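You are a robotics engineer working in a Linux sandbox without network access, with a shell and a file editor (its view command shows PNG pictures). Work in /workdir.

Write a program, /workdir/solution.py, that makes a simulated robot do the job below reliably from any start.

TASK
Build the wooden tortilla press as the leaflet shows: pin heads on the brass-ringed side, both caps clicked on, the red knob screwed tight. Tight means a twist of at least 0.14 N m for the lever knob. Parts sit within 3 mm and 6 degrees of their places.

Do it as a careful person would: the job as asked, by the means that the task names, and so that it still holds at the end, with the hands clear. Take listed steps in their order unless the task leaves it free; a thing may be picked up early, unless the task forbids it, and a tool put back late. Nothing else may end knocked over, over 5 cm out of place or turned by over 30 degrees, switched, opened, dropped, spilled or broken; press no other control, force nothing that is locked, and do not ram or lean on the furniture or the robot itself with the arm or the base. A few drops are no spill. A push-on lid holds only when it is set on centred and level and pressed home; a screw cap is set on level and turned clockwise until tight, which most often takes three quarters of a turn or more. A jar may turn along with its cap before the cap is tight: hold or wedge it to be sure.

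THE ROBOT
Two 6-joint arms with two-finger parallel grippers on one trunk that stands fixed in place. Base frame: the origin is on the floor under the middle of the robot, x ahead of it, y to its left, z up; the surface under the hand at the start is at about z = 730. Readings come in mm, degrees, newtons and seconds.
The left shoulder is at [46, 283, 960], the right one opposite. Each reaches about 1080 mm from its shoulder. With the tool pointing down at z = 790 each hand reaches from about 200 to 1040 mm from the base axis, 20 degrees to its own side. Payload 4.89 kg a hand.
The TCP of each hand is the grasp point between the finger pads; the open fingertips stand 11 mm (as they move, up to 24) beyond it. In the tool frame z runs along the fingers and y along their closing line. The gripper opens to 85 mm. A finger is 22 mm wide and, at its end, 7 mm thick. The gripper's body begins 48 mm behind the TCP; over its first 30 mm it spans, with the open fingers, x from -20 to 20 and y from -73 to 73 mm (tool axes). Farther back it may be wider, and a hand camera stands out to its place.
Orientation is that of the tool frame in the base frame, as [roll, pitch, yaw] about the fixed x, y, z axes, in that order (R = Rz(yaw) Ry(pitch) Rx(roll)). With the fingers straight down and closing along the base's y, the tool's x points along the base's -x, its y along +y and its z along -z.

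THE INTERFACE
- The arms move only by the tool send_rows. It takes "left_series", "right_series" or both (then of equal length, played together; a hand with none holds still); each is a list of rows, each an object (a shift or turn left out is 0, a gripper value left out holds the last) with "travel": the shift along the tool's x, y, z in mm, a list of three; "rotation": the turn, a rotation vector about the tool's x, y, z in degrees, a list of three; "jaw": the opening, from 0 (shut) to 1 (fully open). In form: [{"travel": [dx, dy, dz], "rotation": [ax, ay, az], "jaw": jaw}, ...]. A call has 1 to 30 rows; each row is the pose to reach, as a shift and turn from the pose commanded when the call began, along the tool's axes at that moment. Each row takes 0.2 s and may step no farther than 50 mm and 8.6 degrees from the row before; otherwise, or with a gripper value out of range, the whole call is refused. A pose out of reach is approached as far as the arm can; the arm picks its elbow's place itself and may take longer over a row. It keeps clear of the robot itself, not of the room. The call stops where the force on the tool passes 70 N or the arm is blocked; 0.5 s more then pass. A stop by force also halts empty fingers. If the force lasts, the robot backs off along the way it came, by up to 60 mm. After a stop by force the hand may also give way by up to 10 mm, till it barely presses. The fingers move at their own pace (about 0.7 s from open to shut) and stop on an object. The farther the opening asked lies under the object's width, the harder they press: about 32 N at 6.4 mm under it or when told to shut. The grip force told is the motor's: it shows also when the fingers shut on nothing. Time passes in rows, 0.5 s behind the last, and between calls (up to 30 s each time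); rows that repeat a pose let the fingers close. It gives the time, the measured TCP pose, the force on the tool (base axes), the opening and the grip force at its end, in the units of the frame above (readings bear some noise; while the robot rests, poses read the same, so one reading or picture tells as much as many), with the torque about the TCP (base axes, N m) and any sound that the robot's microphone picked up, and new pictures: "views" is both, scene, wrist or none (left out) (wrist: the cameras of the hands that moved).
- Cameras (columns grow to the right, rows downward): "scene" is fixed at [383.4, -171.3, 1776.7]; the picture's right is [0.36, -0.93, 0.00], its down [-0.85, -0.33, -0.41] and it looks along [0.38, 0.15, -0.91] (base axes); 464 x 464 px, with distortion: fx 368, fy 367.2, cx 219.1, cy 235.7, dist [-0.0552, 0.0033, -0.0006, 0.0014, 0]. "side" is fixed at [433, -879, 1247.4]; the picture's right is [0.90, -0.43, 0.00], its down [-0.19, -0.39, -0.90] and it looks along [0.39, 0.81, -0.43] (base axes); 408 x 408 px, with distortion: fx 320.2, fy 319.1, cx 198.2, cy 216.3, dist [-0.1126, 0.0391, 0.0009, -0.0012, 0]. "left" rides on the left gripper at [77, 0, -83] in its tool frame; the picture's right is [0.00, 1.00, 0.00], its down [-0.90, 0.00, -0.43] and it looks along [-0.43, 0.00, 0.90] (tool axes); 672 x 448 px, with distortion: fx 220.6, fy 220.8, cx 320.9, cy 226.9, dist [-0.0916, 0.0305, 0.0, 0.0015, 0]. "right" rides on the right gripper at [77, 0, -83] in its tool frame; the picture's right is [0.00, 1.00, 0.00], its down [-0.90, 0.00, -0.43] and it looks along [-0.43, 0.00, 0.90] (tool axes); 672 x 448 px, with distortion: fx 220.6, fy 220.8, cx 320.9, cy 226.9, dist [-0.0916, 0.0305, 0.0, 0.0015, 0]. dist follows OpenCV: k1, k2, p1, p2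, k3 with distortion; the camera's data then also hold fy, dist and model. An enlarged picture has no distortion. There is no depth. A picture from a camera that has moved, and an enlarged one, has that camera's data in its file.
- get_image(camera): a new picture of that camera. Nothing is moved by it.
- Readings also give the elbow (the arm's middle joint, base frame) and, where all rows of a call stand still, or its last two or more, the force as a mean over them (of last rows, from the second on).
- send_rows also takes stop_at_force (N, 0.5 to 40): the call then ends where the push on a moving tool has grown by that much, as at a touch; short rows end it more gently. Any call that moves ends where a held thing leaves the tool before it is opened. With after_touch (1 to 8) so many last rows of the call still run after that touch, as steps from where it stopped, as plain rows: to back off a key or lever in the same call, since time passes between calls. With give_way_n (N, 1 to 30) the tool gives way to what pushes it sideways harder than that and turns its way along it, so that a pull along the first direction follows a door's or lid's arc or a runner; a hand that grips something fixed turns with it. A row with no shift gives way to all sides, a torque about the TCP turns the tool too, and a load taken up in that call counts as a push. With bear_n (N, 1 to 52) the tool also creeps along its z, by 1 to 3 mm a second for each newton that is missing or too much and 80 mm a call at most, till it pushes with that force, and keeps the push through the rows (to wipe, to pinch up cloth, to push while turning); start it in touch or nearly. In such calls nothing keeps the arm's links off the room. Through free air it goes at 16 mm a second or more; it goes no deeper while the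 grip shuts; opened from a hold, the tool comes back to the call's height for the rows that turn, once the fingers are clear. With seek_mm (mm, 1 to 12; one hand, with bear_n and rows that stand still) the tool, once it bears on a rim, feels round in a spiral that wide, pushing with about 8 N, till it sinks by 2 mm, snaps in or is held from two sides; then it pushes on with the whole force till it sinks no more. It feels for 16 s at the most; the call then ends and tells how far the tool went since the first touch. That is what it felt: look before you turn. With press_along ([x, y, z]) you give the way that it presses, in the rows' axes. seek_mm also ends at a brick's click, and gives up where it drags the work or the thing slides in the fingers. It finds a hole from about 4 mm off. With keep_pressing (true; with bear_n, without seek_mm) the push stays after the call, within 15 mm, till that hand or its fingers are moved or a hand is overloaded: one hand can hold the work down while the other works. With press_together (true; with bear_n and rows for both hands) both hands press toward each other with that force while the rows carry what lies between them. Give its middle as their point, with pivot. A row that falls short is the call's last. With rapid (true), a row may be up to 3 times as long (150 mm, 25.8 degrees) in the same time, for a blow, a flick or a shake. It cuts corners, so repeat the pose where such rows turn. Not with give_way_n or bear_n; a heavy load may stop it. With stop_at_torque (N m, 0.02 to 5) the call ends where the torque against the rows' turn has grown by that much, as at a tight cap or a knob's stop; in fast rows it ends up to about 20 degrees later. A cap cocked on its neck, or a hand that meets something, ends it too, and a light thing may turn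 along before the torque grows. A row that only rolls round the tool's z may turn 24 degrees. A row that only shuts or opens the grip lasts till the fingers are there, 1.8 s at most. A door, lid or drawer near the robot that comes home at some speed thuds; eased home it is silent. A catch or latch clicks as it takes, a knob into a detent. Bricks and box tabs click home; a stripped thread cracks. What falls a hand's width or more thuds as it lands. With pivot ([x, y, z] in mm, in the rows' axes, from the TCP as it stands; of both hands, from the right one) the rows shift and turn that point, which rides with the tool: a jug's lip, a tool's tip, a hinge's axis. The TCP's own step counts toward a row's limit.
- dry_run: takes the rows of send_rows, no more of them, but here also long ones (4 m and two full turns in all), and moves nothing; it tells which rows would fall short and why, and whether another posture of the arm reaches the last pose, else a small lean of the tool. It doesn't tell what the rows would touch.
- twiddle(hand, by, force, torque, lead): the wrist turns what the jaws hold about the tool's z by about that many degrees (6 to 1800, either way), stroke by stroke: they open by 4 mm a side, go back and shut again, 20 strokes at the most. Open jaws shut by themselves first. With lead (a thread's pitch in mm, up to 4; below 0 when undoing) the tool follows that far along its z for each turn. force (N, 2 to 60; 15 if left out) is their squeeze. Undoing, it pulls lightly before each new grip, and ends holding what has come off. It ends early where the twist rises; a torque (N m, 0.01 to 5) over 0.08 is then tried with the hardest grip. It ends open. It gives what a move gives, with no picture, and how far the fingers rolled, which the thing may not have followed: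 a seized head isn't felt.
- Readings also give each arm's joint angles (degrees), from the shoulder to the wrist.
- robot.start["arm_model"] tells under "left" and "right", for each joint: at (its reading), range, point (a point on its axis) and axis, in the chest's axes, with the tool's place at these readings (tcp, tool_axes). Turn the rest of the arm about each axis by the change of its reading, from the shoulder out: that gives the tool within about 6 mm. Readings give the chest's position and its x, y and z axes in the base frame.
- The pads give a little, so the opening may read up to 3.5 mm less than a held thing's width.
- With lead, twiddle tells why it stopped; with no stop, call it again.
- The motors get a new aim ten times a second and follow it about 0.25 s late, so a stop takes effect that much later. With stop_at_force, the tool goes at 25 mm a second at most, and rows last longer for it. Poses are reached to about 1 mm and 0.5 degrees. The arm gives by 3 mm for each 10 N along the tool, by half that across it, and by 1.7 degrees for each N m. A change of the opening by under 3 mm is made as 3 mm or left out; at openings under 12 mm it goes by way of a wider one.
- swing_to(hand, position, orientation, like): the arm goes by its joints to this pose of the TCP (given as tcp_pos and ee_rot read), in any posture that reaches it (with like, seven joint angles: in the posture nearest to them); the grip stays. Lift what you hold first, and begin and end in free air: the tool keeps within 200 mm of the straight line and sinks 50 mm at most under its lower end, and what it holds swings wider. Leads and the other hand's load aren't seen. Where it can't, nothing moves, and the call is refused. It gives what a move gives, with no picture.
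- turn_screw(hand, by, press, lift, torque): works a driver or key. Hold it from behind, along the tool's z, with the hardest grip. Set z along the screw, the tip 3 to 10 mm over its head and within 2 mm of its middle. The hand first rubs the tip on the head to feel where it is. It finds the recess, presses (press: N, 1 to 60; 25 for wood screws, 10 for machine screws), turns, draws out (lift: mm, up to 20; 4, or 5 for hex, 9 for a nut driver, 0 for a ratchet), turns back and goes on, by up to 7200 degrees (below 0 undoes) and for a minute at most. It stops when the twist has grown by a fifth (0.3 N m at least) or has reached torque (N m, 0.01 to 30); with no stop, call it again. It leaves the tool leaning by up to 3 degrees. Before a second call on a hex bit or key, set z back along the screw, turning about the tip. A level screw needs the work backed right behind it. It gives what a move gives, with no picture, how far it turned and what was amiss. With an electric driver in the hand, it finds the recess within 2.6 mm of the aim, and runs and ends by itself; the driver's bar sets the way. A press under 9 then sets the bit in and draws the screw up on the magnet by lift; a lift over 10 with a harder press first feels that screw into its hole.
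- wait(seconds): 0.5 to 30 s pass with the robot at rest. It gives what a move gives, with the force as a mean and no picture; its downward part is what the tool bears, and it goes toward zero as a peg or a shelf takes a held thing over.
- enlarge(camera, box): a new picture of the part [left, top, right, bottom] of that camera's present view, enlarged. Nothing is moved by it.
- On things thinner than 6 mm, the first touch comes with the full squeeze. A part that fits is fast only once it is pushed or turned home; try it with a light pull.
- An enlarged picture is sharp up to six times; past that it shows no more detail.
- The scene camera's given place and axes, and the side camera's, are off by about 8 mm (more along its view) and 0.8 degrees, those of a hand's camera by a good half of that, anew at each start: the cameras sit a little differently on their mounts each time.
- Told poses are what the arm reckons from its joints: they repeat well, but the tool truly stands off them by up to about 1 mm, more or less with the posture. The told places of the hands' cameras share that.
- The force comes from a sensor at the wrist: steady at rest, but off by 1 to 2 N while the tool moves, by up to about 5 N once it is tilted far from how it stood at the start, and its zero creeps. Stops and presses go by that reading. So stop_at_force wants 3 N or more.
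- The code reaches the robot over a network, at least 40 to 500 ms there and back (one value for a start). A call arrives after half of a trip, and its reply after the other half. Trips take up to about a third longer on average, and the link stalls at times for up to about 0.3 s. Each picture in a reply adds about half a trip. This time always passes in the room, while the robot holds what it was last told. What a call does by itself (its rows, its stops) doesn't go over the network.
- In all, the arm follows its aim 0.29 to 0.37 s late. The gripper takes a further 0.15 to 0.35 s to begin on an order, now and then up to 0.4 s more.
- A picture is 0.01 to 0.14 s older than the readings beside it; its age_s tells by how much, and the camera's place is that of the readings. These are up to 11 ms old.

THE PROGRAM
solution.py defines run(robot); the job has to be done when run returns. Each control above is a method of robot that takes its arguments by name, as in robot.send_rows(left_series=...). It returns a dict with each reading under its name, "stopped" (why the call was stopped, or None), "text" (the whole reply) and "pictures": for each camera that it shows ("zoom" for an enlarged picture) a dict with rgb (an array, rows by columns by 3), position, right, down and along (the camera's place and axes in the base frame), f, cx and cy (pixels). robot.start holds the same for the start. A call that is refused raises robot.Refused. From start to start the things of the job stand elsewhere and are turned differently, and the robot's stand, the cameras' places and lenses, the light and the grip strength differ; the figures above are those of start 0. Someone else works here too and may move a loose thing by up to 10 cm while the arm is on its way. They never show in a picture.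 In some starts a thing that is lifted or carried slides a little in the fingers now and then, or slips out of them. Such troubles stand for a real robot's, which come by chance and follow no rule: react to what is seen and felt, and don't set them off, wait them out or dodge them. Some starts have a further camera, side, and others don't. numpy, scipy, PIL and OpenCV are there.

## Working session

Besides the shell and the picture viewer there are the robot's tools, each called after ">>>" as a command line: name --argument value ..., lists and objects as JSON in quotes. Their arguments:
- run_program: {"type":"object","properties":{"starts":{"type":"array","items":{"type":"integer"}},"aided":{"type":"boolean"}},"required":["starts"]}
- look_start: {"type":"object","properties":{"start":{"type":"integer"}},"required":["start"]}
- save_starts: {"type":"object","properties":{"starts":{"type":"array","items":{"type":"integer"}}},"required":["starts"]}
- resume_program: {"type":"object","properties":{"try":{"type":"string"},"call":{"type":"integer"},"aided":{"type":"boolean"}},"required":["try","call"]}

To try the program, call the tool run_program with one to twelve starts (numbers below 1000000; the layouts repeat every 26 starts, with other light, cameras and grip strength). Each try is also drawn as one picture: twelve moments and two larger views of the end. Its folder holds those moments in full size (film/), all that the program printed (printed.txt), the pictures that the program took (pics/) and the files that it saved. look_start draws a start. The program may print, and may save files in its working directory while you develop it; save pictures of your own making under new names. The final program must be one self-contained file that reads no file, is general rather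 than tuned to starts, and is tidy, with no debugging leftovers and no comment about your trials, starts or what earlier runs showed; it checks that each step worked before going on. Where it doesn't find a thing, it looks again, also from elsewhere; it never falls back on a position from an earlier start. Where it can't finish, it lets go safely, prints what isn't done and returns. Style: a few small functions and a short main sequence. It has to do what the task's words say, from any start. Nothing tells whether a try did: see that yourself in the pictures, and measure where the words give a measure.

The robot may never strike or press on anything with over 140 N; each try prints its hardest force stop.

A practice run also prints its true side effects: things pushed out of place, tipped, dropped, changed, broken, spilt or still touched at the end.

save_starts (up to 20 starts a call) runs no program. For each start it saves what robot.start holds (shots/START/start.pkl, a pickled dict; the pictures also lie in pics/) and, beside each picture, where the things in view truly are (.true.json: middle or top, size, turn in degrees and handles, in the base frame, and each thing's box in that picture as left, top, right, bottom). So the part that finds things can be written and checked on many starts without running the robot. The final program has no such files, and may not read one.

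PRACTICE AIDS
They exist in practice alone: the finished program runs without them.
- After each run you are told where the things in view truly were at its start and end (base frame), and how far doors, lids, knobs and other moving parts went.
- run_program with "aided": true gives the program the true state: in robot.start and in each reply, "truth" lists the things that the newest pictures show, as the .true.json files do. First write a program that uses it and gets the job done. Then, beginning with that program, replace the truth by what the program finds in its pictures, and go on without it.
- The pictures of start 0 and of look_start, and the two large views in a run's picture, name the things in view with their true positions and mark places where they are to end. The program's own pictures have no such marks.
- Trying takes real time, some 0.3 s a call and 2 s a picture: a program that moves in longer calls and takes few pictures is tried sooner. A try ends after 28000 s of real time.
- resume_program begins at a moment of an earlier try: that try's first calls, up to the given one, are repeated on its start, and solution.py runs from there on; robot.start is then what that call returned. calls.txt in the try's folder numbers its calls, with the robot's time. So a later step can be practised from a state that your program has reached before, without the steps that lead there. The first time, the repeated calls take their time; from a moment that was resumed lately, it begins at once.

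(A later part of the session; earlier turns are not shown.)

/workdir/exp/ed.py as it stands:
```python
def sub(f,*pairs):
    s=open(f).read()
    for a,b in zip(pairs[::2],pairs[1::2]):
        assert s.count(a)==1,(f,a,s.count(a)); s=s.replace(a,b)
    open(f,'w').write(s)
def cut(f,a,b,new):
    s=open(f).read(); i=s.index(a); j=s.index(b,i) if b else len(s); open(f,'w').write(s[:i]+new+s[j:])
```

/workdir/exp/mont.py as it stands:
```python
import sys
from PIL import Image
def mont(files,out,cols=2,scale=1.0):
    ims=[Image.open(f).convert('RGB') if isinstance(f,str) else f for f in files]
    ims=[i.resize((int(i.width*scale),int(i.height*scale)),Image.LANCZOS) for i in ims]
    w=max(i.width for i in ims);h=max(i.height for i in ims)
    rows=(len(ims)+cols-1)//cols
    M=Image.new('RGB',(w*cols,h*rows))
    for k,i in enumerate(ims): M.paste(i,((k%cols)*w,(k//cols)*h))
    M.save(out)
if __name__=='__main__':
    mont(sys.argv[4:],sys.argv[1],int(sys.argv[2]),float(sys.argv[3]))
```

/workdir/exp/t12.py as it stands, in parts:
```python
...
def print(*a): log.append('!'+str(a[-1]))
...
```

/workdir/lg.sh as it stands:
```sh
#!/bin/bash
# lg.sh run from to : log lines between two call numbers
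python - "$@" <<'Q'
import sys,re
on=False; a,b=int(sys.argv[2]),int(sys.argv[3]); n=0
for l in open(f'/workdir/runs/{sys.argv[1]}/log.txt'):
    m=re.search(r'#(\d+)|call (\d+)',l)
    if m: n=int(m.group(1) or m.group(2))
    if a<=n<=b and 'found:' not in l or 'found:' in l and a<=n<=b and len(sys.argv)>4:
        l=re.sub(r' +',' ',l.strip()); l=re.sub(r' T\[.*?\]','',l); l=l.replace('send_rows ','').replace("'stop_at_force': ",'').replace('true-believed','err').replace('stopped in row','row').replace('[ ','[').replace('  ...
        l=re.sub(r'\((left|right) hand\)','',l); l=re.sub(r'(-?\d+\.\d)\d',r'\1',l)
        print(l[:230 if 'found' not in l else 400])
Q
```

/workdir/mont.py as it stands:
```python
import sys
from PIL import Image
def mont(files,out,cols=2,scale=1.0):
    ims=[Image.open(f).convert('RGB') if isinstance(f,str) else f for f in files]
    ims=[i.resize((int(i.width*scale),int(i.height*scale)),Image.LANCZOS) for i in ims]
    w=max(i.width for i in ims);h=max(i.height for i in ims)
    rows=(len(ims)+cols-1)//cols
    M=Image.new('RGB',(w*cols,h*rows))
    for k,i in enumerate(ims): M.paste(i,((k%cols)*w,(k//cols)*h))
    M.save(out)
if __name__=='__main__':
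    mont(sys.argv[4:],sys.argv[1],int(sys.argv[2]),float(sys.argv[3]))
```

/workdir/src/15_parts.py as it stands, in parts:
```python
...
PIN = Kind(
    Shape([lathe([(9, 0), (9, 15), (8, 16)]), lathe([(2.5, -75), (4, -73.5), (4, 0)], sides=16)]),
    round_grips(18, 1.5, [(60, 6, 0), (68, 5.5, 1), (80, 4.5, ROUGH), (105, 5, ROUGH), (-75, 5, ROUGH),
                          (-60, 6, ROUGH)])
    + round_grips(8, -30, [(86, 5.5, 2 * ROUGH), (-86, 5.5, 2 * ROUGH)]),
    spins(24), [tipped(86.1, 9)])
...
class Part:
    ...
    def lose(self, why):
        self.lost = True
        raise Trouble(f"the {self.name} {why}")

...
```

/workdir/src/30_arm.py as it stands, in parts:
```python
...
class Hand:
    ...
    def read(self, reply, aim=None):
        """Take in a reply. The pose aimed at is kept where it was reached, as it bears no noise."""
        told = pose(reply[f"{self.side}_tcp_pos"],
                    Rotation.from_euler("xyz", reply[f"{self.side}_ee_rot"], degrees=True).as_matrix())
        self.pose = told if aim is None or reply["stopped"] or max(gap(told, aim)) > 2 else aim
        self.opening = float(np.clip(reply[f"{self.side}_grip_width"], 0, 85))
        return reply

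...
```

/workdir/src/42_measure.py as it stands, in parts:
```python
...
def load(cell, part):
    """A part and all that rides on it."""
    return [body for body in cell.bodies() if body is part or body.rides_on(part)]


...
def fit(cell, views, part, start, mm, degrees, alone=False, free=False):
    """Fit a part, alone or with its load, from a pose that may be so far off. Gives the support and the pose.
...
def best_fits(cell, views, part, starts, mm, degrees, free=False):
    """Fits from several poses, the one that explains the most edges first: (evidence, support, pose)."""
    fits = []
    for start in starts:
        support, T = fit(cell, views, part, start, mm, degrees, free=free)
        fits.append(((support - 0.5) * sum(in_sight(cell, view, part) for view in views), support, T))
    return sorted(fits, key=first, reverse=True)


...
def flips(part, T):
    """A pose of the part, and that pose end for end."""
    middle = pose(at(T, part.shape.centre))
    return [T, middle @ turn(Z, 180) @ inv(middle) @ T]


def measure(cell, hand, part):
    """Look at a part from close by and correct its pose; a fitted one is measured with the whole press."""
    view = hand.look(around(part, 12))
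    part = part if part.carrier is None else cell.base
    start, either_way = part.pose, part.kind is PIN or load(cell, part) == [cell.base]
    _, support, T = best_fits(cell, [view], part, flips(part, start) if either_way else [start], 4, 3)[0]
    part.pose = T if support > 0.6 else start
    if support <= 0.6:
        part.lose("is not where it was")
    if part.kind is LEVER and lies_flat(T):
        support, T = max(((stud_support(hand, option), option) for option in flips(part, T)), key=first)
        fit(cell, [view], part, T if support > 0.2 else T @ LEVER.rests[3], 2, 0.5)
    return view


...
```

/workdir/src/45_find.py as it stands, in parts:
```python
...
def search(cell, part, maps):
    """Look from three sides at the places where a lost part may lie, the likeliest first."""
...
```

>>> run_program --starts '[1,3,5,9]' --aided true

```text
start 1: the program ran to its end; ended at 1814 s after 711 calls; force stops 0; side effects: none; picture: runs/031_start1/film.png
truly, at the start (base frame, mm): press base middle [904.0, -103.0, 790.0], turned -95.0 degrees; press lid middle [916.0, 192.0, 759.0], turned -180.0 degrees; pressure block middle [822.0, -273.0, 737.0], turned 91.0 degrees; press lever middle [972.0, -360.0, 749.0], turned -178.0 degrees; hinge pin middle [707.0, 124.0, 737.0], turned 12.0 degrees; hinge pin middle [803.0, 198.0, 737.0], turned 16.0 degrees; lever knob middle [705.0, -390.0, 745.0], turned 111.0 degrees; pin cap middle [780.0, -326.0, 738.0], turned -159.0 degrees; pin cap middle [872.0, -360.0, 738.0], turned -158.0 degrees
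truly, at the end (base frame, mm): press base middle [755.0, -85.0, 790.0], turned -124.0 degrees; press lid middle [771.0, -96.0, 787.0], turned -124.0 degrees; pressure block middle [755.0, -85.0, 813.0], turned -124.0 degrees; press lever middle [767.0, -94.0, 839.0], turned -124.0 degrees; hinge pin middle [844.0, -141.0, 792.0], turned -34.0 degrees; hinge pin middle [669.0, -24.0, 832.0], turned -34.0 degrees; lever knob middle [864.0, -158.0, 862.0], turned 1.0 degrees; pin cap middle [820.0, -177.0, 792.0], turned -34.0 degrees; pin cap middle [645.0, -60.0, 832.0], turned 146.0 degrees; domino box middle [450.0, -780.0, 775.0], turned 4.0 degrees
#51 DROP lid at 0.4 [898. 132. 904.] in base [-242.   24.]
#52 heard: thud
#53 the lid slipped out of the fingers
#104 the base is not where it was
#154 the lever pin is not where it was
#210 the lid pin is not where it was
#314 DROP block at 0.8 [ 782. -146.  847.] in base [35. 56.]
#316 the block slipped out of the fingers
#363 the block is not where it was
#403 the block slipped out of the fingers
#464 DROP lever at 0.8 [ 963. -371.  778.] in base [122. 331.]
#466 the lever slipped out of the fingers
#554 DROP lever cap at 0.2 [ 850. -321.  821.] in base [144. 210.]
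#556 the lever cap slipped out of the fingers
#637 heard: thud
#637 the knob slipped out of the fingers
calls 710 t 1813.9
end: lid 0,0,0; pin -1,0,-1; cap -1,0,-1; block 0,0,0; lever 1,-1,0; pin 0,0,-1; cap 0,0,-1; knob 0,-1,1

start 3: the program ran to its end; ended at 2110 s after 694 calls; force stops 0; side effects: none; picture: runs/031_start3/film.png
truly, at the start (base frame, mm): press base middle [766.0, -176.0, 790.0], turned -86.0 degrees; press lid middle [882.0, 83.0, 759.0], turned -96.0 degrees; pressure block middle [993.0, -160.0, 737.0], turned 118.0 degrees; press lever middle [870.0, -473.0, 749.0], turned 102.0 degrees; hinge pin middle [646.0, 164.0, 737.0], turned 22.0 degrees; hinge pin middle [699.0, 138.0, 737.0], turned 8.0 degrees; lever knob middle [881.0, -304.0, 745.0], turned 5.0 degrees; pin cap middle [724.0, -9.0, 738.0], turned -33.0 degrees; pin cap middle [697.0, -403.0, 738.0], turned 137.0 degrees
truly, at the end (base frame, mm): press base middle [727.0, -181.0, 790.0], turned -74.0 degrees; press lid middle [745.0, -176.0, 787.0], turned -74.0 degrees; pressure block middle [727.0, -182.0, 813.0], turned 106.0 degrees; press lever middle [742.0, -177.0, 839.0], turned -73.0 degrees; hinge pin middle [827.0, -149.0, 792.0], turned 16.0 degrees; hinge pin middle [625.0, -209.0, 832.0], turned 15.0 degrees; lever knob middle [853.0, -144.0, 862.0], turned 174.0 degrees; pin cap middle [637.0, -250.0, 833.0], turned 16.0 degrees; pin cap middle [839.0, -191.0, 792.0], turned 16.0 degrees; domino box middle [400.0, -780.0, 775.0], turned 4.0 degrees
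#75 DROP lid pin at 0.4 [712. 114. 769.] in base [-292.   11.]
#77 the lid pin slipped out of the fingers
#153 the lid pin could not be fetched
#218 DROP lid cap at 0.8 [ 814. -260.  798.] in base [89. 83.]
#220 the lid cap slipped out of the fingers
#254 the knob is not where it was
#342 DROP block at 0.5 [ 906. -163.  828.] in base [ 33. 179.]
#343 heard: thud
#344 the block slipped out of the fingers
#406 DROP lever at 0.7 [ 825. -306.  869.] in base [149.  62.]
#408 the lever slipped out of the fingers
#527 the knob is not where it was
#596 the knob is not where it was
calls 693 t 2109.6
end: lid 0,0,0; pin 0,0,-1; cap 0,0,-1; block 1,0,0; lever 0,0,0; pin 2,-1,-1; cap 1,-1,0; knob -1,-1,1

start 5: the program ran to its end; ended at 1480 s after 566 calls; force stops 0; side effects: none; picture: runs/031_start5/film.png
truly, at the start (base frame, mm): press base middle [863.0, -110.0, 790.0], turned -96.0 degrees; press lid middle [873.0, 201.0, 759.0], turned -177.0 degrees; pressure block middle [654.0, -103.0, 737.0], turned -14.0 degrees; press lever middle [815.0, -518.0, 749.0], turned -104.0 degrees; hinge pin middle [660.0, 52.0, 737.0], turned 13.0 degrees; hinge pin middle [682.0, 160.0, 737.0], turned -17.0 degrees; lever knob middle [912.0, -298.0, 745.0], turned 153.0 degrees; pin cap middle [892.0, -247.0, 738.0], turned 85.0 degrees; pin cap middle [1018.0, -250.0, 738.0], turned -97.0 degrees
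truly, at the end (base frame, mm): press base middle [721.0, -117.0, 790.0], turned -96.0 degrees; press lid middle [739.0, -119.0, 787.0], turned -96.0 degrees; pressure block middle [720.0, -117.0, 813.0], turned 84.0 degrees; press lever middle [736.0, -119.0, 839.0], turned -96.0 degrees; hinge pin middle [616.0, -104.0, 832.0], turned -6.0 degrees; hinge pin middle [825.0, -126.0, 792.0], turned 174.0 degrees; lever knob middle [852.0, -130.0, 862.0], turned 52.0 degrees; pin cap middle [821.0, -169.0, 792.0], turned -6.0 degrees; pin cap middle [612.0, -147.0, 832.0], turned 174.0 degrees; domino box middle [400.0, -780.0, 775.0], turned 4.0 degrees
#50 the base was missed by the fingers
#86 DROP lever pin at 0.3 [670.  55. 796.] in base [-125. -142.]
#88 the lever pin slipped out of the fingers
#159 DROP lid pin at 1.0 [832. -28. 791.] in base [-98. 105.]
#161 the lid pin slipped out of the fingers
#250 the lid pin had to be dragged
#374 DROP lever at 0.4 [ 818. -420.  842.] in base [292. 127.]
#376 the lever slipped out of the fingers
#490 DROP knob at 0.4 [ 904. -262.  839.] in base [127. 197.]
#491 heard: thud
#492 the knob slipped out of the fingers
calls 565 t 1480.2
end: lid 0,-1,0; pin 1,-1,-1; cap 1,0,-1; block 0,-1,0; lever 0,-1,0; pin 1,-1,-1; cap 1,0,-1; knob -1,0,1

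start 9: the program ran to its end; ended at 2756 s after 1170 calls; force stops 0; side effects: tp cap0 on the floor; picture: runs/031_start9/film.png
truly, at the start (base frame, mm): press base middle [850.0, -132.0, 790.0], turned -88.0 degrees; press lid middle [906.0, 129.0, 759.0], turned 73.0 degrees; pressure block middle [679.0, -299.0, 737.0], turned -65.0 degrees; press lever middle [794.0, -428.0, 749.0], turned 68.0 degrees; hinge pin middle [681.0, 146.0, 737.0], turned 8.0 degrees; hinge pin middle [749.0, 94.0, 737.0], turned 16.0 degrees; lever knob middle [764.0, -279.0, 745.0], turned -38.0 degrees; pin cap middle [677.0, -148.0, 738.0], turned -163.0 degrees; pin cap middle [795.0, -526.0, 738.0], turned -149.0 degrees
truly, at the end (base frame, mm): press base middle [729.0, -164.0, 790.0], turned -88.0 degrees; press lid middle [748.0, -164.0, 787.0], turned -88.0 degrees; pressure block middle [730.0, -164.0, 813.0], turned -88.0 degrees; press lever middle [745.0, -163.0, 839.0], turned -88.0 degrees; hinge pin middle [624.0, -164.0, 832.0], turned 2.0 degrees; hinge pin middle [834.0, -159.0, 792.0], turned 2.0 degrees; lever knob middle [764.0, -279.0, 745.0], turned -38.0 degrees; pin cap middle [1051.0, -380.0, 9.0], turned 176.0 degrees; pin cap middle [835.0, -202.0, 792.0], turned 2.0 degrees; domino box middle [400.0, -780.0, 775.0], turned 4.0 degrees
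#62 DROP lid at 0.7 [895. 110. 788.] in base [-264.  177.]
#64 the lid slipped out of the fingers
#174 DROP lid cap at 0.5 [ 852. -387.  798.] in base [228. 116.]
#176 the lid cap slipped out of the fingers
#213 the lid cap was missed by the fingers
#348 DROP lever pin at 0.3 [676. 104. 774.] in base [-268.  -46.]
#350 the lever pin slipped out of the fingers
#408 the lever pin is not where it was
#479 heard: thud
#479 the lever cap slipped out of the fingers
#480 heard: thud, thud
#616 not found: lever cap
#754 not found: lever cap
#891 not found: lever cap
#1029 not found: lever cap
#1166 not found: lever cap
gave up
calls 1169 t 2756.1
end: lid 1,0,0; pin 1,0,-1; cap 1,0,-1; block 0,1,0; lever 0,0,0; pin -1,0,-1; cap OFF; knob OFF
```

```bash
cd /workdir; ./lg.sh 031_start9 470 482; echo; ./lg.sh 031_start9 205 216;echo; ./lg.sh 031_start9 400 436;  echo; ./lg.sh 031_start1 96 106; ./lg.sh 031_start1 148 156;  ./lg.sh 031_start1 170 214
```

```text
== checkpoint click_cap lever cap call 471
>> #471 take [right cost 2.6 grip 0.0 to [625.5 -198.9 831.1]] lever cap
fit o052 f1295 lever cap sup 0.9 [0.1 -0.6 -0.2 -0. -0. 0.1]
measured lever cap err [-0.7 -0.4 -0.3] t0 /0
#477 {8} r p[652.5 5.9 755.5] F[-2.3 -1.1 2.3] w34.0
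#479 {} r p[656.6 -25. 903.3] F[-1.6 -1.4 1.8] w0.0 heard: thud / row 8 : the held thing left the tool; the commanded pose is now the measured one
Setback: the lever cap slipped out of the fingers
>> #479 let_go
#480 {} l p[439.4 519.5 1030.3] F[0.1 0.3 0.3] w31.7 heard: thud, thud

== checkpoint click_cap lid cap call 206
>> #206 shift lid cap
>> #206 take [right cost 13.7 grip 5.0 to [900. -280. 739.]] lid cap
fit o021 f1295 lid cap sup 0.9 [0.0 -0.7 0.2 -0. -0.0 0.4]
measured lid cap err [-1. -0. -0.2] t180 /180
#212 {8} r p[863.6 -311.5 753.1] F[-0.7 -2.9 -0.6] w34.0
Setback: the lid cap was missed by the fingers
>> #213 let_go

== checkpoint push_pin lever pin call 404
>> #404 true_up lever
>> #404 take [left cost 2.9 grip 0.0 to [623.6 -134.1 831.9]] lever pin
fit o045 f777 lever pin sup 0.5 [0.1 1. 0.4 -0.2 0.0 0.0]
fit o045 f777 lever pin sup 0.5 [-0.2 -0.3 -1.8 -1.6 0.1 0.0]
measured lever pin err [0.2 -1.3 -0.5] t94 /87
Setback: the lever pin is not where it was
>> #408 let_go
== checkpoint survey call 411
>> #425 search lever pin
examined lever pin 3 views sup 0.8 at [677. 101. 737.] tilt 86 off [-0.6 -1.2 -0.2] t94
o046
>> #436 slide_base
>> #436 inspect
fit o047 f402 base sup 0.9 [0.0 0.0 -0.6 -0.0 -0. 0.0]
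measured base err [-0.6 0.2 0.2] t0 /0
fit o047 f402 base sup 0.9 [-0.3 0.0 -1.3 -0.0 -0.0 -0.1]
fit o047 f402 lid sup 0.9 [0.3 0.1 0.5 -0. -0. 0.1]
fit o047 f402 lever sup 0.9 [0.3 0.0 0.1 -0. -0. 0.1]
lies lid [0.5 0.2 -0.0] true [0.6 -0.0]
lies lever [-0.0 0.5 0.0] true [-0.4 1.1]

#100 {8} l p[884.5 152. 780.3] F[0.6 0.1 -0.2] w46.4
>> #102 aim left
fit o008 f277 lid sup 0.9 [0.1 2.0 0.1 0.0 0.0 0.0]
fit o008 f277 lid sup 0.9 [0.1 2.0 0.0 -0.1 0.0 0.0]
held lid err [1.5 -1.2 0.3] t0 -> [-0.1 -0.2 0.1] t0 base [-9.4 -13. -0.1] t0
fit o008 f277 base sup 0.2 [-1.0 0.2 -0.3 0. 0. -0.1]
Setback: the base is not where it was
>> #104 let_go
>> #105 set_down left
== checkpoint lay_on lid call 150
>> #150 shift lid
>> #150 take [left cost 1.2 grip 0.0 to [750. 280. 739.]] lever pin
fit o012 f772 lever pin sup 0.1 [0.4 -0.1 5.0 -1.2 0. 0.0]
fit o012 f772 lever pin sup 0.0 [-0.1 3.1 -2.7 -0.7 -0. 0.0]
measured lever pin err [1.4 -0.2 0.] t94 /86
Setback: the lever pin is not where it was
>> #154 let_go
>> #171 search lever pin
examined lever pin 3 views sup 0.8 at [720. 158. 737.] tilt 87 off [1. -1.1 -0.2] t94
o013
>> #182 slide_base
>> #182 inspect
fit o014 f367 base sup 0.9 [-0.0 -0.0 -0.4 -0.0 -0.0 0.]
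fit o014 f367 base sup 0.6 [-0.2 4.4 0.3 -0. -0. -0.0]
measured base err [0.8 -0.4 -0.] t0 /0
fit o014 f367 base sup 0.9 [-0. 0.0 -0.4 -0.0 -0.0 0.]
== checkpoint lay_on lid call 185
>> #185 take [left cost 1.4 grip 0.0 to [754.2 -84.6 757.5]] lid
fit o015 f376 lid sup 0.9 [0.3 0.9 0.2 -0.0 -0. 0.3]
measured lid err [0.3 0.1 -0.6] t0 /0
#190 {8} l p[885. 147.8 779.1] F[-0.3 0.6 -0.2] w46.1
>> #192 aim left
fit o016 f274 lid sup 0.8 [0.1 0.8 -3.5 0.7 -0. 0.0]
fit o016 f274 lid sup 0.9 [0.0 0.6 -4.6 0.3 0.1 0.0]
held lid err [0.2 0.2 -4.9] t0 -> [-0.1 0.6 -0.4] t0 base [0.8 -0.4 -0.] t0
fit o016 f274 base sup 0.9 [-0.0 0.7 0.0 -0. 0. 0.0]
fit o017 f282 lid sup 0.9 [0.0 0.0 -0.0 -0.0 0.0 -0.0]
fit o017 f282 lid sup 0.9 [0.0 0.0 -0.0 -0.0 0.0 -0.0]
held lid err [0.2 -0.3 -0.2] t0 -> [0.1 -0.2 -0.1] t0 base [0.2 0. -0.6] t0
fit o017 f282 base sup 0.9 [0. -0.0 -0.1 0. 0. -0.0]
#200 {14} l p[755.4 -89.1 847.8] F[0.2 0. -5.6] w30.1
#201 {14} l p[757.9 -86.8 833.5] F[0.2 0.3 -5.1] w30.1
#202 {14} l p[759.2 -87.9 812.] F[0.7 -0.7 -1.4] w30.1 row 12 : touch
>> #204 inspect
fit o018 f367 base sup 0.9 [0.3 -0.6 -0.4 -0.0 -0. 0.0]
measured base err [0.8 -0.1 -0.] t0 /0
fit o018 f367 base sup 0.9 [-0.6 0.0 -0.8 -0.0 -0.0 -0.0]
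fit o018 f367 lid sup 0.9 [0.8 -0.1 0.4 -0. 0.0 0.1]
lies lid [0.8 -0.1 0.1] true [0.1 0.4]
== checkpoint push_pin lid pin call 207
>> #207 true_up lid
>> #207 shift lid pin
>> #207 take [left cost 20.2 grip 10.0 to [710. 240. 739.]] lid pin
fit o019 f617 lid pin sup 0.4 [-0.1 6.0 -1.6 1.4 -0. -0.1]
fit o019 f617 lid pin sup 0.3 [0.0 -7.6 1.3 3.2 0. -0.2]
measured lid pin err [0.7 -0.2 0.] t94 /86
Setback: the lid pin is not where it was
>> #210 let_go
== checkpoint survey call 214
```

```bash
cd /workdir && ./lg.sh 031_start3 100 155 | grep -v "^fit\|^#" | head -40;  ./lg.sh 031_start3 248 256; ./lg.sh 031_start3 520 528;  ./lg.sh 031_start3 590 597; ./lg.sh 031_start1 355 364; python mont.py v/m.png 3 0.6 runs/031_start1/o012.png runs/031_start1/o019.png runs/031_start9/o045.png runs/031_start9/o021.png runs/031_start9/o052.png runs/031_start9/o046.png
```

```text
>> #104 slide_base
>> #104 inspect
measured base err [1.7 0.7 0.7] t0 /0
lies lid [0.3 -0.2 -0.0] true [0.3 0.0]
== checkpoint push_pin lid pin call 107
>> #107 true_up lid
>> #107 shift lid pin
>> #107 take [right cost 9.3 grip 5.0 to [780. 40. 739.]] lid pin
measured lid pin err [2.7 0.2 -0.] t94 /86
>> #112 shift lid pin
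>> #112 take [left cost 2.0 grip 0.0 to [660. 0. 730.]] lever cap
measured lever cap err [-0.9 0.2 -0.2] t0 /0
>> #121 set_down left
>> #125 take [left cost 2.9 grip 0.0 to [826.4 -137.1 792.1]] lid pin
measured lid pin err [-0.6 0.8 0.1] t94 /86
>> #129 shift lid pin
>> #129 take [right cost 9.5 grip 5.0 to [780. 0. 739.]] lid pin
measured lid pin err [3.5 -0.6 -0.] t94 /86
>> #134 take [left cost 2.9 grip 0.0 to [826.4 -137.1 792.1]] lid pin
measured lid pin err [0.1 0.4 0.1] t94 /86
>> #139 shift lid pin
>> #139 take [right cost 11.0 grip 5.0 to [780. 0. 739.]] lid pin
measured lid pin err [-1.1 1.8 0.1] t94 /86
>> #147 set_down right
Setback: the lid pin could not be fetched
>> #153 let_go
>> #248 slide_base
>> #248 inspect
fit o024 f397 base sup 0.9 [0.2 0.3 -0.7 -0.0 0.0 -0.0]
measured base err [1.4 1.1 0.2] t0 /0
fit o024 f397 base sup 0.9 [-0.0 0.1 -0.1 -0.0 -0. 0.0]
fit o024 f397 lid sup 0.9 [0. -0.3 -0.3 -0.0 0.0 0.]
lies lid [0.3 -0.6 -0.1] true [0.3 0.0]
== checkpoint click_cap lid cap call 251
>> #251 shift lid cap
>> #251 take [right cost 1.3 grip 0.0 to [822.5 -360. 730.]] knob
fit o025 f1001 knob sup 0.0 [1.3 -0.6 0.0 0. -0. -0.1]
measured knob err [-6.5 -94.5 -0.3] t0 /0
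Setback: the knob is not where it was
>> #254 let_go
== checkpoint start_knob knob call 522
>> #522 shift knob
>> #522 take [right cost 241.9 grip 5.0 to [820. -360. 748.]] knob
fit o058 f1056 knob sup 0.3 [9.8 1.8 0.1 -0. -0. -0.3]
measured knob err [-13.6 -6. -0.4] t0 /180
Setback: the knob is not where it was
>> #527 let_go
>> #591 take [right cost 0.7 grip 0.0 to [851.8 -143.0 844.7]] knob
fit o064 f1001 knob sup 0.4 [-2.4 -0.1 0.1 -0. -0. 0.0]
measured knob err [1. 2. -0.4] t180 /0
Setback: the knob is not where it was
>> #596 let_go
#357 {12} r p[753.3 -279.4 751.5] F[-1.1 -0.2 4.7] w72.0
>> #359 take [right cost 2.1 grip 0.0 to [754.2 -85.6 806.3]] block
fit o035 f641 block sup 0.0 [-0.0 -1.2 -0.0 0. 0. 0.0]
measured block err [53. 16. -0.] t0 /0
Setback: the block is not where it was
>> #363 let_go
```

View /workdir/v/m.png

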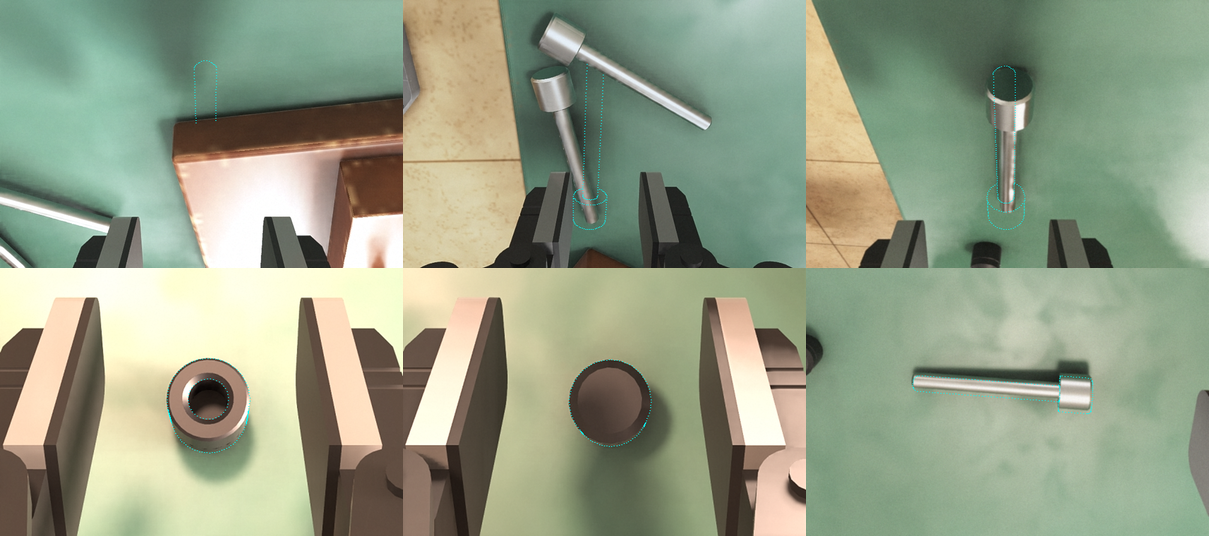

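```bash
cd /workdir && ./lg.sh 031_start3 100 145 | grep "^fit.*pin"; grep -h "fit o.* pin sup" runs/02[0-8]_*/log.txt runs/03*/log.txt | wc -l; python mont.py v/m.png 3 0.6 $(./lg.sh 031_start3 100 145 | grep "^fit.*pin" | awk '{print "runs/031_start3/"$2".png"}' | uniq)
```

```text
fit o010 f646 lid pin sup 0.8 [-0.2 -0.4 -5.0 -0.6 -0.0 0.0]
fit o010 f646 lid pin sup 0.9 [0.2 0.3 3.6 0.8 0.0 -0.0]
fit o012 f796 lid pin sup 0.5 [-0.1 -0.8 -3.4 -0.8 -0.0 0.0]
fit o012 f796 lid pin sup 0.8 [0.2 1.6 3.1 -1.1 -0.1 0.0]
fit o013 f646 lid pin sup 0.7 [-0.3 0.7 -3.3 0.3 0.0 -0.0]
fit o013 f646 lid pin sup 0.7 [0.3 -0.2 4.2 1.7 0.1 -0.1]
fit o014 f796 lid pin sup 0.5 [-0.4 -0.2 -7.8 -1.3 -0.1 0.1]
fit o014 f796 lid pin sup 0.8 [0.1 1.6 3.4 -1.6 -0.1 0.1]
fit o015 f646 lid pin sup 0.8 [0.3 -0.5 1.7 -0.1 -0.0 0.0]
fit o015 f646 lid pin sup 0.7 [0.2 0.2 2.0 1.0 0.1 -0.0]
396
```

View /workdir/v/m.png

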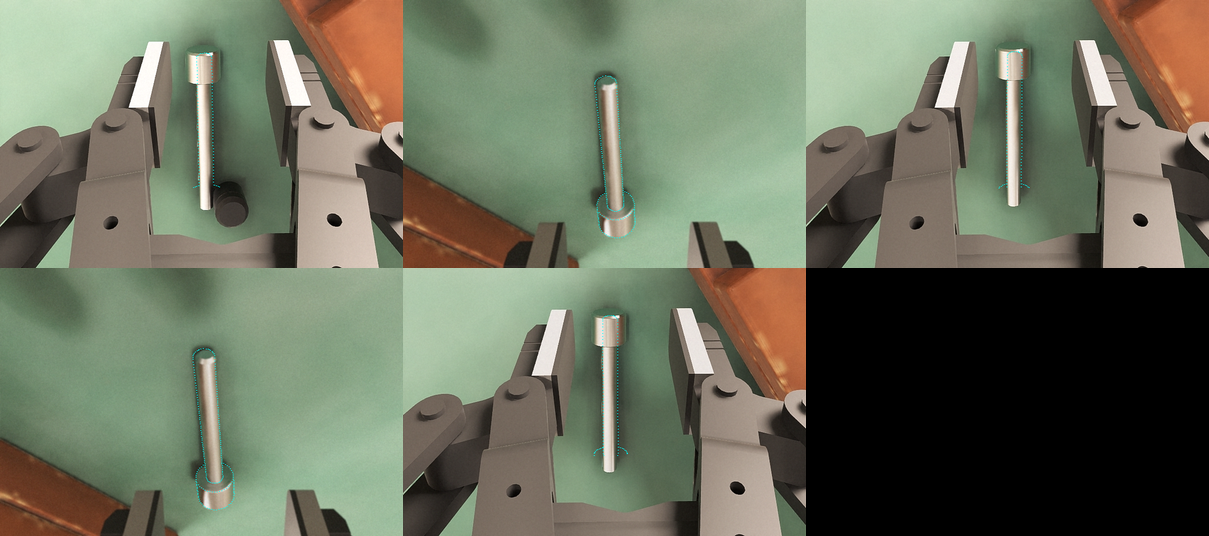

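```bash
cd /workdir && python - <<'E'
import glob,re,collections
P=[]
for f in sorted(glob.glob('runs/02[0-8]_*/log.txt')+glob.glob('runs/03*/log.txt')):
    L=open(f).read().split('\n')
    for i,l in enumerate(L):
        if 'measured' in l and 'pin' in l and 'pin sup' in L[i-1] and 'pin sup' in L[i-2]:
            a,b=[float(re.search(r'sup (\S+)',x).group(1)) for x in L[i-2:i]]
            P.append((a,b,f[5:-8],L[i-1].split()[1],l.split('believed')[1].strip()))
print(len(P))
import numpy as np
A=np.array([p[:2] for p in P]); print(np.histogram(A[:,0],np.arange(0,1.01,.1))[0])
for p in P:
    if p[0]<.72 or p[1]>p[0]-.08: print(p)
E
```

```text
92
[ 0  1  0  0  3  6  3 19 36 24]
(0.65, 0.47, '028_start3', 'o013', '[-1.1 -0.   0.3] t94 /86')
(0.7, 0.39, '028_start3', 'o014', '[-0.5  0.3  0.3] t94 /86')
(0.7, 0.4, '030_start3', 'o011', '[-1.  -0.7 -0.2] t94 /86')
(0.47, 0.83, '030_start5', 'o027', '[-223.5  422.1    5. ] t63 /84')
(0.56, 0.92, '030_start5', 'o028', '[-223.8  417.2    5. ] t63 /84')
(0.41, 0.88, '030_start5', 'o029', '[-223.3  421.8    4.9] t63 /84')
(0.53, 0.91, '030_start5', 'o030', '[-223.8  422.7    4.8] t63 /84')
(0.5, 0.9, '030_start5', 'o031', '[-225.1  420.8    5. ] t63 /84')
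(0.17, 0.07, '031_start1', 'o012', '[ 1.4 -0.2  0. ] t94 /86')
(0.44, 0.35, '031_start1', 'o019', '[ 0.7 -0.2  0. ] t94 /86')
(0.81, 0.92, '031_start3', 'o010', '[ 2.7  0.2 -0. ] t94 /86')
(0.55, 0.87, '031_start3', 'o012', '[-0.6  0.8  0.1] t94 /86')
(0.72, 0.75, '031_start3', 'o013', '[ 3.5 -0.6 -0. ] t94 /86')
(0.57, 0.87, '031_start3', 'o014', '[0.1 0.4 0.1] t94 /86')
(0.57, 0.54, '031_start9', 'o045', '[ 0.2 -1.3 -0.5] t94 /87')
```

```bash
cd /workdir && grep -h "examined" runs/031_*/log.txt | cut -c1-120; ./lg.sh 031_start3 254 285 | head -12; python - <<'E'
import glob,re
D=[]
for f in sorted(glob.glob('/workdir/runs/02[0-8]_*/log.txt')+glob.glob('/workdir/runs/03*/log.txt')):
    L=open(f).read().split('\n')
    for i,l in enumerate(L):
        if 'measured base' in l and 'base sup' in L[i-1] and 'base sup' in L[i-2]:
            D.append(tuple(float(re.search(r'sup (\S+)',x).group(1)) for x in L[i-2:i]))
print(sorted(D,key=lambda d:abs(d[0]-d[1]))[:12],len(D))
E
```

```text
   examined lid 3 views sup 0.94 at [887. 133. 759.] tilt 0 off [ 0.9 -0.2 -0.4] t0
   examined base 3 views sup 0.82 at [ 754. -114.  790.] tilt 0 off [ 0.6  0.2 -0.5] t0
   examined lever pin 3 views sup 0.81 at [720. 158. 737.] tilt 87 off [ 1.  -1.1 -0.2] t94
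   examined lid pin 3 views sup 0.84 at [689. 119. 737.] tilt 86 off [ 1.7 -0.8  0. ] t94
   examined block 3 views sup 0.93 at [ 749. -165.  794.] tilt 90 off [ 0.7 -0.5  0.6] t90
   examined block 3 views sup 0.87 at [ 803. -264.  737.] tilt 0 off [ 0.2 -0.4 -0. ] t0
   examined block 3 views sup 0.99 at [ 776. -295.  737.] tilt 0 off [-0.1  0.2 -0. ] t0
   examined lever 3 views sup 0.92 at [ 966. -369.  749.] tilt 0 off [0.8 0.5 0. ] t0
   examined lever cap 3 views sup 0.90 at [ 875. -269.  739.] tilt 180 off [ 0.4 -0.1 -0.5] t180
   examined knob 3 views sup 0.87 at [ 833. -256.  745.] tilt 0 off [-0.2  0.2 -0.4] t0
   examined lid pin 3 views sup 0.91 at [766. -22. 737.] tilt 86 off [-0.9  1.2 -0. ] t94
   examined lid cap 3 views sup 0.84 at [ 835. -273.  739.] tilt 90 off [ 0.8  1.  -0. ] t90
   examined knob 3 views sup 0.66 at [ 870. -402.  745.] tilt 180 off [-0.6  1.  -0.4] t0
   examined block 3 views sup 0.89 at [ 908. -166.  737.] tilt 0 off [ 0.8  0.3 -0. ] t0
   examined lever 3 views sup 0.87 at [ 835. -306.  780.] tilt 14 off [0.2 1.4 1. ] t15
   examined knob 3 views sup 0.76 at [ 857. -409.  745.] tilt 180 off [-0.8  0.8 -0.4] t0
   examined knob 3 views sup 0.70 at [ 856. -409.  745.] tilt 180 off [-0.3  0.8 -0.4] t0
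   examined knob 3 views sup 0.87 at [ 820. -359.  745.] tilt 180 off [ 0.6  1.1 -0.4] t180
   examined base 3 views sup 0.86 at [798. -85. 790.] tilt 0 off [ 0.3 -1.  -0.5] t0
   examined lever pin 3 views sup 0.91 at [677.  48. 737.] tilt 86 off [ 1.4 -1.1  0. ] t94
   examined lid pin 3 views sup 0.62 at [831. -35. 762.] tilt 105 off [ 2.1 -3.5 -3.6] t63
   examined lid pin 3 views sup 0.58 at [833. -44. 759.] tilt 85 off [ 0.1  5.9 -1.3] t63
   examined lid pin 3 views sup 0.43 at [834.  -8. 751.] tilt 106 off [ -0.7 -30.    7.2] t63
   examined lid pin 3 views sup 0.67 at [833. -51. 762.] tilt 73 off [ 0.4 12.7 -3.8] t63
   examined lid pin 3 views sup 0.38 at [827.  -6. 763.] tilt 74 off [  6.4 -32.1  -5.3] t63
   examined lid pin 3 views sup 0.86 at [843. -16. 750.] tilt 105 off [-1.  -0.7  1.7] t72
   examined lever 3 views sup 0.96 at [ 816. -419.  749.] tilt 0 off [ 0.5 -1.2  0. ] t0
   examined knob 3 views sup 0.98 at [ 904. -262.  745.] tilt 0 off [ 0.2 -1.5 -0.4] t0
   examined lid 3 views sup 0.85 at [896. 109. 759.] tilt 0 off [ 1.  -0.  -0.4] t0
   examined lid cap 3 views sup 0.88 at [ 879. -302.  739.] tilt 180 off [-0.7 -0.7 -0.5] t180
   examined lid cap 3 views sup 0.88 at [ 938. -300.  739.] tilt 180 off [-0.9 -0.1 -0.5] t180
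   examined lever pin 3 views sup 0.79 at [676. 101. 737.] tilt 87 off [ 0.2 -1.3 -0.5] t94
   examined lever pin 3 views sup 0.50 at [677. 117. 737.] tilt 87 off [ -1.1 -16.8  -0.3] t94
   examined lever pin 3 views sup 0.55 at [672.  85. 744.] tilt 96 off [ 4.1 15.  -6.6] t94
   examined lever pin 3 views sup 0.87 at [677. 101. 737.] tilt 86 off [-0.6 -1.2 -0.2] t94
   examined lever cap 3 views sup 0.21 at [618. -39. 739.] tilt 90 off [40.8 38.5 -1. ] t0
   examined lever cap 3 views sup 0.00 at [650. -13. 738.] tilt 0 off [ 8.7 11.9 -0.5] t0
   examined lever cap 3 views sup 0.00 at [669. -41. 738.] tilt 0 off [-9.9 39.7 -0.5] t0
   examined lever cap 3 views sup 0.00 at [701. -36. 738.] tilt 0 off [-42.4  34.7  -0.5] t0
   examined lever cap 3 views sup 0.21 at [618. -28. 739.] tilt 90 off [40.7 26.8 -1. ] t0
   examined lever cap 3 views sup 0.00 at [651. -14. 738.] tilt 0 off [ 7.8 12.9 -0.5] t0
   examined lever cap 3 views sup 0.00 at [693.  14. 738.] tilt 0 off [-33.9 -14.6  -0.5] t0
   examined lever cap 3 views sup 0.00 at [677.  16. 738.] tilt 0 off [-18.  -17.4  -0.5] t0
   examined lever cap 3 views sup 0.00 at [653.  21. 738.] tilt 0 off [  6.2 -22.1  -0.5] t0
   examined lever cap 3 views sup 0.21 at [619. -42. 738.] tilt 0 off [40.5 40.8 -0.5] t0
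   examined lever cap 3 views sup 0.02 at [646. -32. 738.] tilt 0 off [12.6 31.3 -0.5] t0
   examined lever cap 3 views sup 0.03 at [671. -34. 739.] tilt 90 off [-11.9  32.5  -1. ] t0
   examined lever cap 3 views sup 0.00 at [702. -35. 738.] tilt 0 off [-42.6  34.   -0.5] t0
   examined lever cap 3 views sup 0.21 at [618. -22. 739.] tilt 90 off [40.8 21.1 -1. ] t0
   examined lever cap 3 views sup 0.00 at [669. -40. 738.] tilt 0 off [-9.6 38.6 -0.5] t0
   examined lever cap 3 views sup 0.00 at [695.  11. 738.] tilt 0 off [-35.5 -11.5  -0.5] t0
   examined lever cap 3 views sup 0.00 at [676.  19. 738.] tilt 0 off [-16.9 -19.6  -0.5] t0
   examined lever cap 3 views sup 0.00 at [663.   1. 738.] tilt 0 off [-4.2 -1.6 -0.5] t0
   examined lever cap 3 views sup 0.25 at [618. -36. 739.] tilt 90 off [41.2 35.  -1. ] t0
   examined lever cap 3 views sup 0.02 at [672. -34. 738.] tilt 0 off [-12.6  32.5  -0.5] t0
   examined lever cap 3 views sup 0.00 at [652. -21. 738.] tilt 0 off [ 6.7 20.  -0.5] t0
   examined lever cap 3 views sup 0.25 at [617. -27. 739.] tilt 90 off [41.8 25.5 -1. ] t0
   examined lever cap 3 views sup 0.00 at [644. -28. 738.] tilt 0 off [15.3 26.9 -0.5] t0
   examined lever cap 3 views sup 0.00 at [677. -31. 738.] tilt 0 off [-17.7  30.3  -0.5] t0
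   examined lever cap 3 views sup 0.00 at [693.  10. 738.] tilt 0 off [-33.8 -10.8  -0.5] t0
   examined lever cap 3 views sup 0.00 at [677.  17. 738.] tilt 0 off [-17.6 -18.1  -0.5] t0
   examined lever cap 3 views sup 0.00 at [658.  -5. 738.] tilt 0 off [ 0.7  4.4 -0.5] t0
   examined lever cap 3 views sup 0.22 at [618. -45. 739.] tilt 90 off [40.8 44.  -1. ] t0
   examined lever cap 3 views sup 0.25 at [618. -35. 739.] tilt 90 off [41.1 34.2 -1. ] t0
   examined lever cap 3 views sup 0.00 at [652. -43. 738.] tilt 0 off [ 7.3 41.6 -0.5] t0
   examined lever cap 3 views sup 0.00 at [699. -41. 738.] tilt 0 off [-39.6  40.   -0.5] t0
   examined lever cap 3 views sup 0.24 at [617. -23. 739.] tilt 90 off [41.8 22.  -1. ] t0
   examined lever cap 3 views sup 0.00 at [653. -15. 738.] tilt 0 off [ 6.5 13.7 -0.5] t0
   examined lever cap 3 views sup 0.00 at [695.  12. 738.] tilt 0 off [-36.  -13.   -0.5] t0
   examined lever cap 3 views sup 0.00 at [677.  18. 738.] tilt 0 off [-17.7 -18.5  -0.5] t0
   examined lever cap 3 views sup 0.00 at [655.  22. 738.] tilt 0 off [  3.8 -23.3  -0.5] t0
   examined lever cap 3 views sup 0.22 at [618. -36. 738.] tilt 0 off [40.6 34.5 -0.5] t0
   examined lever cap 3 views sup 0.00 at [636. -17. 738.] tilt 0 off [22.6 15.7 -0.5] t0
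   examined lever cap 3 views sup 0.01 at [671. -36. 738.] tilt 0 off [-12.4  34.7  -0.5] t0
   examined lever cap 3 views sup 0.21 at [619. -48. 738.] tilt 0 off [40.2 46.8 -0.5] t0
   examined lever cap 3 views sup 0.00 at [648. -12. 738.] tilt 0 off [11.2 11.5 -0.5] t0
   examined lever cap 3 views sup 0.03 at [672. -33. 738.] tilt 0 off [-12.6  31.6  -0.5] t0
   examined lever cap 3 views sup 0.00 at [688.  13. 738.] tilt 0 off [-28.9 -14.1  -0.5] t0
   examined lever cap 3 views sup 0.01 at [661.  21. 738.] tilt 0 off [ -2.1 -22.1  -0.5] t0
   examined lever cap 3 views sup 0.00 at [663.   3. 738.] tilt 0 off [-4.3 -3.8 -0.5] t0
>> #254 let_go
== checkpoint survey call 258
>> #272 search knob
examined knob 3 views sup 0.6 at [870. -402. 745.] tilt 180 off [-0.6 1. -0.4] t0
o026
>> #282 slide_base
>> #282 take [right cost 0.0 grip 0.0 to [724.6 -178.0 729.8]] base
fit o027 f427 base sup 0.9 [-0.2 -0.1 -1.0 -0.0 0. -0.0]
measured base err [1.4 0.9 0.5] t0 /0
[(0.82, 0.78), (0.85, 0.77), (0.95, 0.85), (0.82, 0.72), (0.85, 0.74), (0.87, 0.76), (0.88, 0.77), (0.75, 0.63), (0.96, 0.84), (0.95, 0.83), (0.98, 0.85), (0.92, 0.79)] 77
```

```bash
cd /workdir && ./lg.sh 031_start3 525 592 | grep -A1 "examined\|^fit.*knob\|measured knob" | cut -c1-120; python mont.py v/m.png 3 0.6 runs/031_start3/o026.png runs/031_start3/o058.png runs/031_start3/o059.png
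```

```text
examined knob 3 views sup 0.7 at [857. -409. 745.] tilt 180 off [-0.8 0.8 -0.4] t0
o059
examined knob 3 views sup 0.7 at [856. -409. 745.] tilt 180 off [-0.3 0.8 -0.4] t0
o060
--
fit o062 f1056 knob sup 0.6 [-1.9 0.5 -0.9 0. -0. 0.1]
measured knob err [-1.2 -1.2 -1.3] t0 /180
#574 {8} r p[854. -414.5 756.4] F[1.1 0.3 -1.4] w50.3
--
fit o063 f838 knob sup 0.9 [1.4 0. -5.5 0.3 -0. 0.0]
measured knob err [-3.1 -5.7 0.3] t94 /94
#585 {8} r p[805.5 -384.2 754.8] F[1.1 -0.2 -1.2] w49.6
--
fit o064 f1001 knob sup 0.4 [-2.4 -0.1 0.1 -0. -0. 0.0]
measured knob err [1. 2. -0.4] t180 /0
Setback: the knob is not where it was
```

View /workdir/v/m.png

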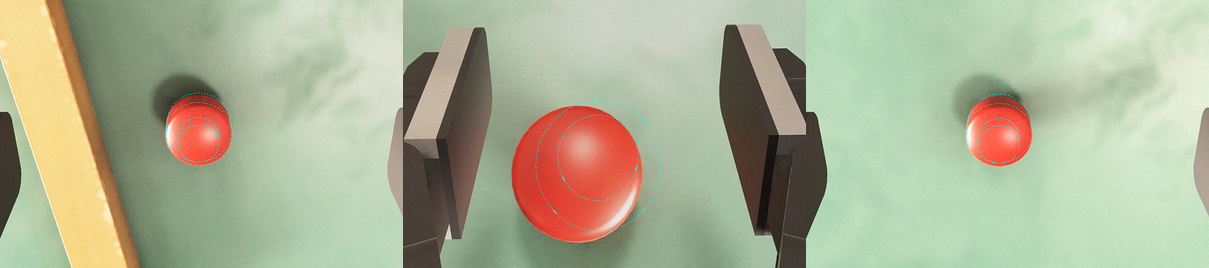

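```bash
cd /workdir && cat exp/n4.py; cat > /tmp/e.py <<'E'
exec(open('exp/ed.py').read())
sub('src/42_measure.py','''    start, either_way = part.pose, part.kind is PIN or load(cell, part) == [cell.base]
    _, support, T = best_fits(cell, [view], part, flips(part, start) if either_way else [start], 4, 3)[0]
    part.pose = T if support > 0.6 else start
    if support <= 0.6:
        part.lose("is not where it was")
''','''    start, shiny = part.pose, part.kind is PIN
    support, T = fit(cell, [view], part, start, 4, 3)
    if shiny or load(cell, part) == [cell.base]:
        other, turned = fit(cell, [view], part, flips(part, start)[1], 4, 3)
        support, T = (other, turned) if other > support + (0.15 if shiny else 0.05) else (support, T)
    if support < (0.5 if shiny else 0.6):
        part.pose = start
        part.lose("is not where it was")
    part.pose = T
''',"fits.append(((support - 0.5) * sum(","fits.append((support ** 6 * sum(")
E
python /tmp/e.py; grep -n "best_fits" src/*.py
```

```text
exec(open('/workdir/exp/cases.py').read())
for tag,cell,part,d,views,near in cases(sys.argv[1]):
    t=d['truth']; maps=[(v,colours(v)) for v in views]; part.pose=None
    C=sorted(((s,T,l) for l in ((0,) if part.big else (0,28,50)) for s,T in candidates(cell,part,maps,l)),key=first,reverse=True)
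    part.pose=C[0][1]; t0=time.time(); s=examine(cell,part,near); T=part.pose
    print(tag,part.name,f"sup {s:.2f}",(at(T,part.shape.centre)-t['centre']).round(0),'tilt',t['tilt'],f"{np.degrees(np.arccos(T[2,2].clip(-1,1))):.0f} yaw {t['yaw']:.0f} {heading(T[:3,0]):.0f} {heading(T[:3,1]):.0f} {heading(T[:3,2]):.0f}",f'{time.time()-t0:.0f}s',flush=True)
    for v in near: _overlay(v,[(part,[v.gripper,*cell.bodies(part)],(0,0,255))],f'v/c{tag}_{near.index(v)}.png')
src/42_measure.py:53:def best_fits(cell, views, part, starts, mm, degrees, free=False):
src/42_measure.py:139:            found = best_fits(cell, views, part, starts[:keep], mm, 0.8 * mm, free)
```

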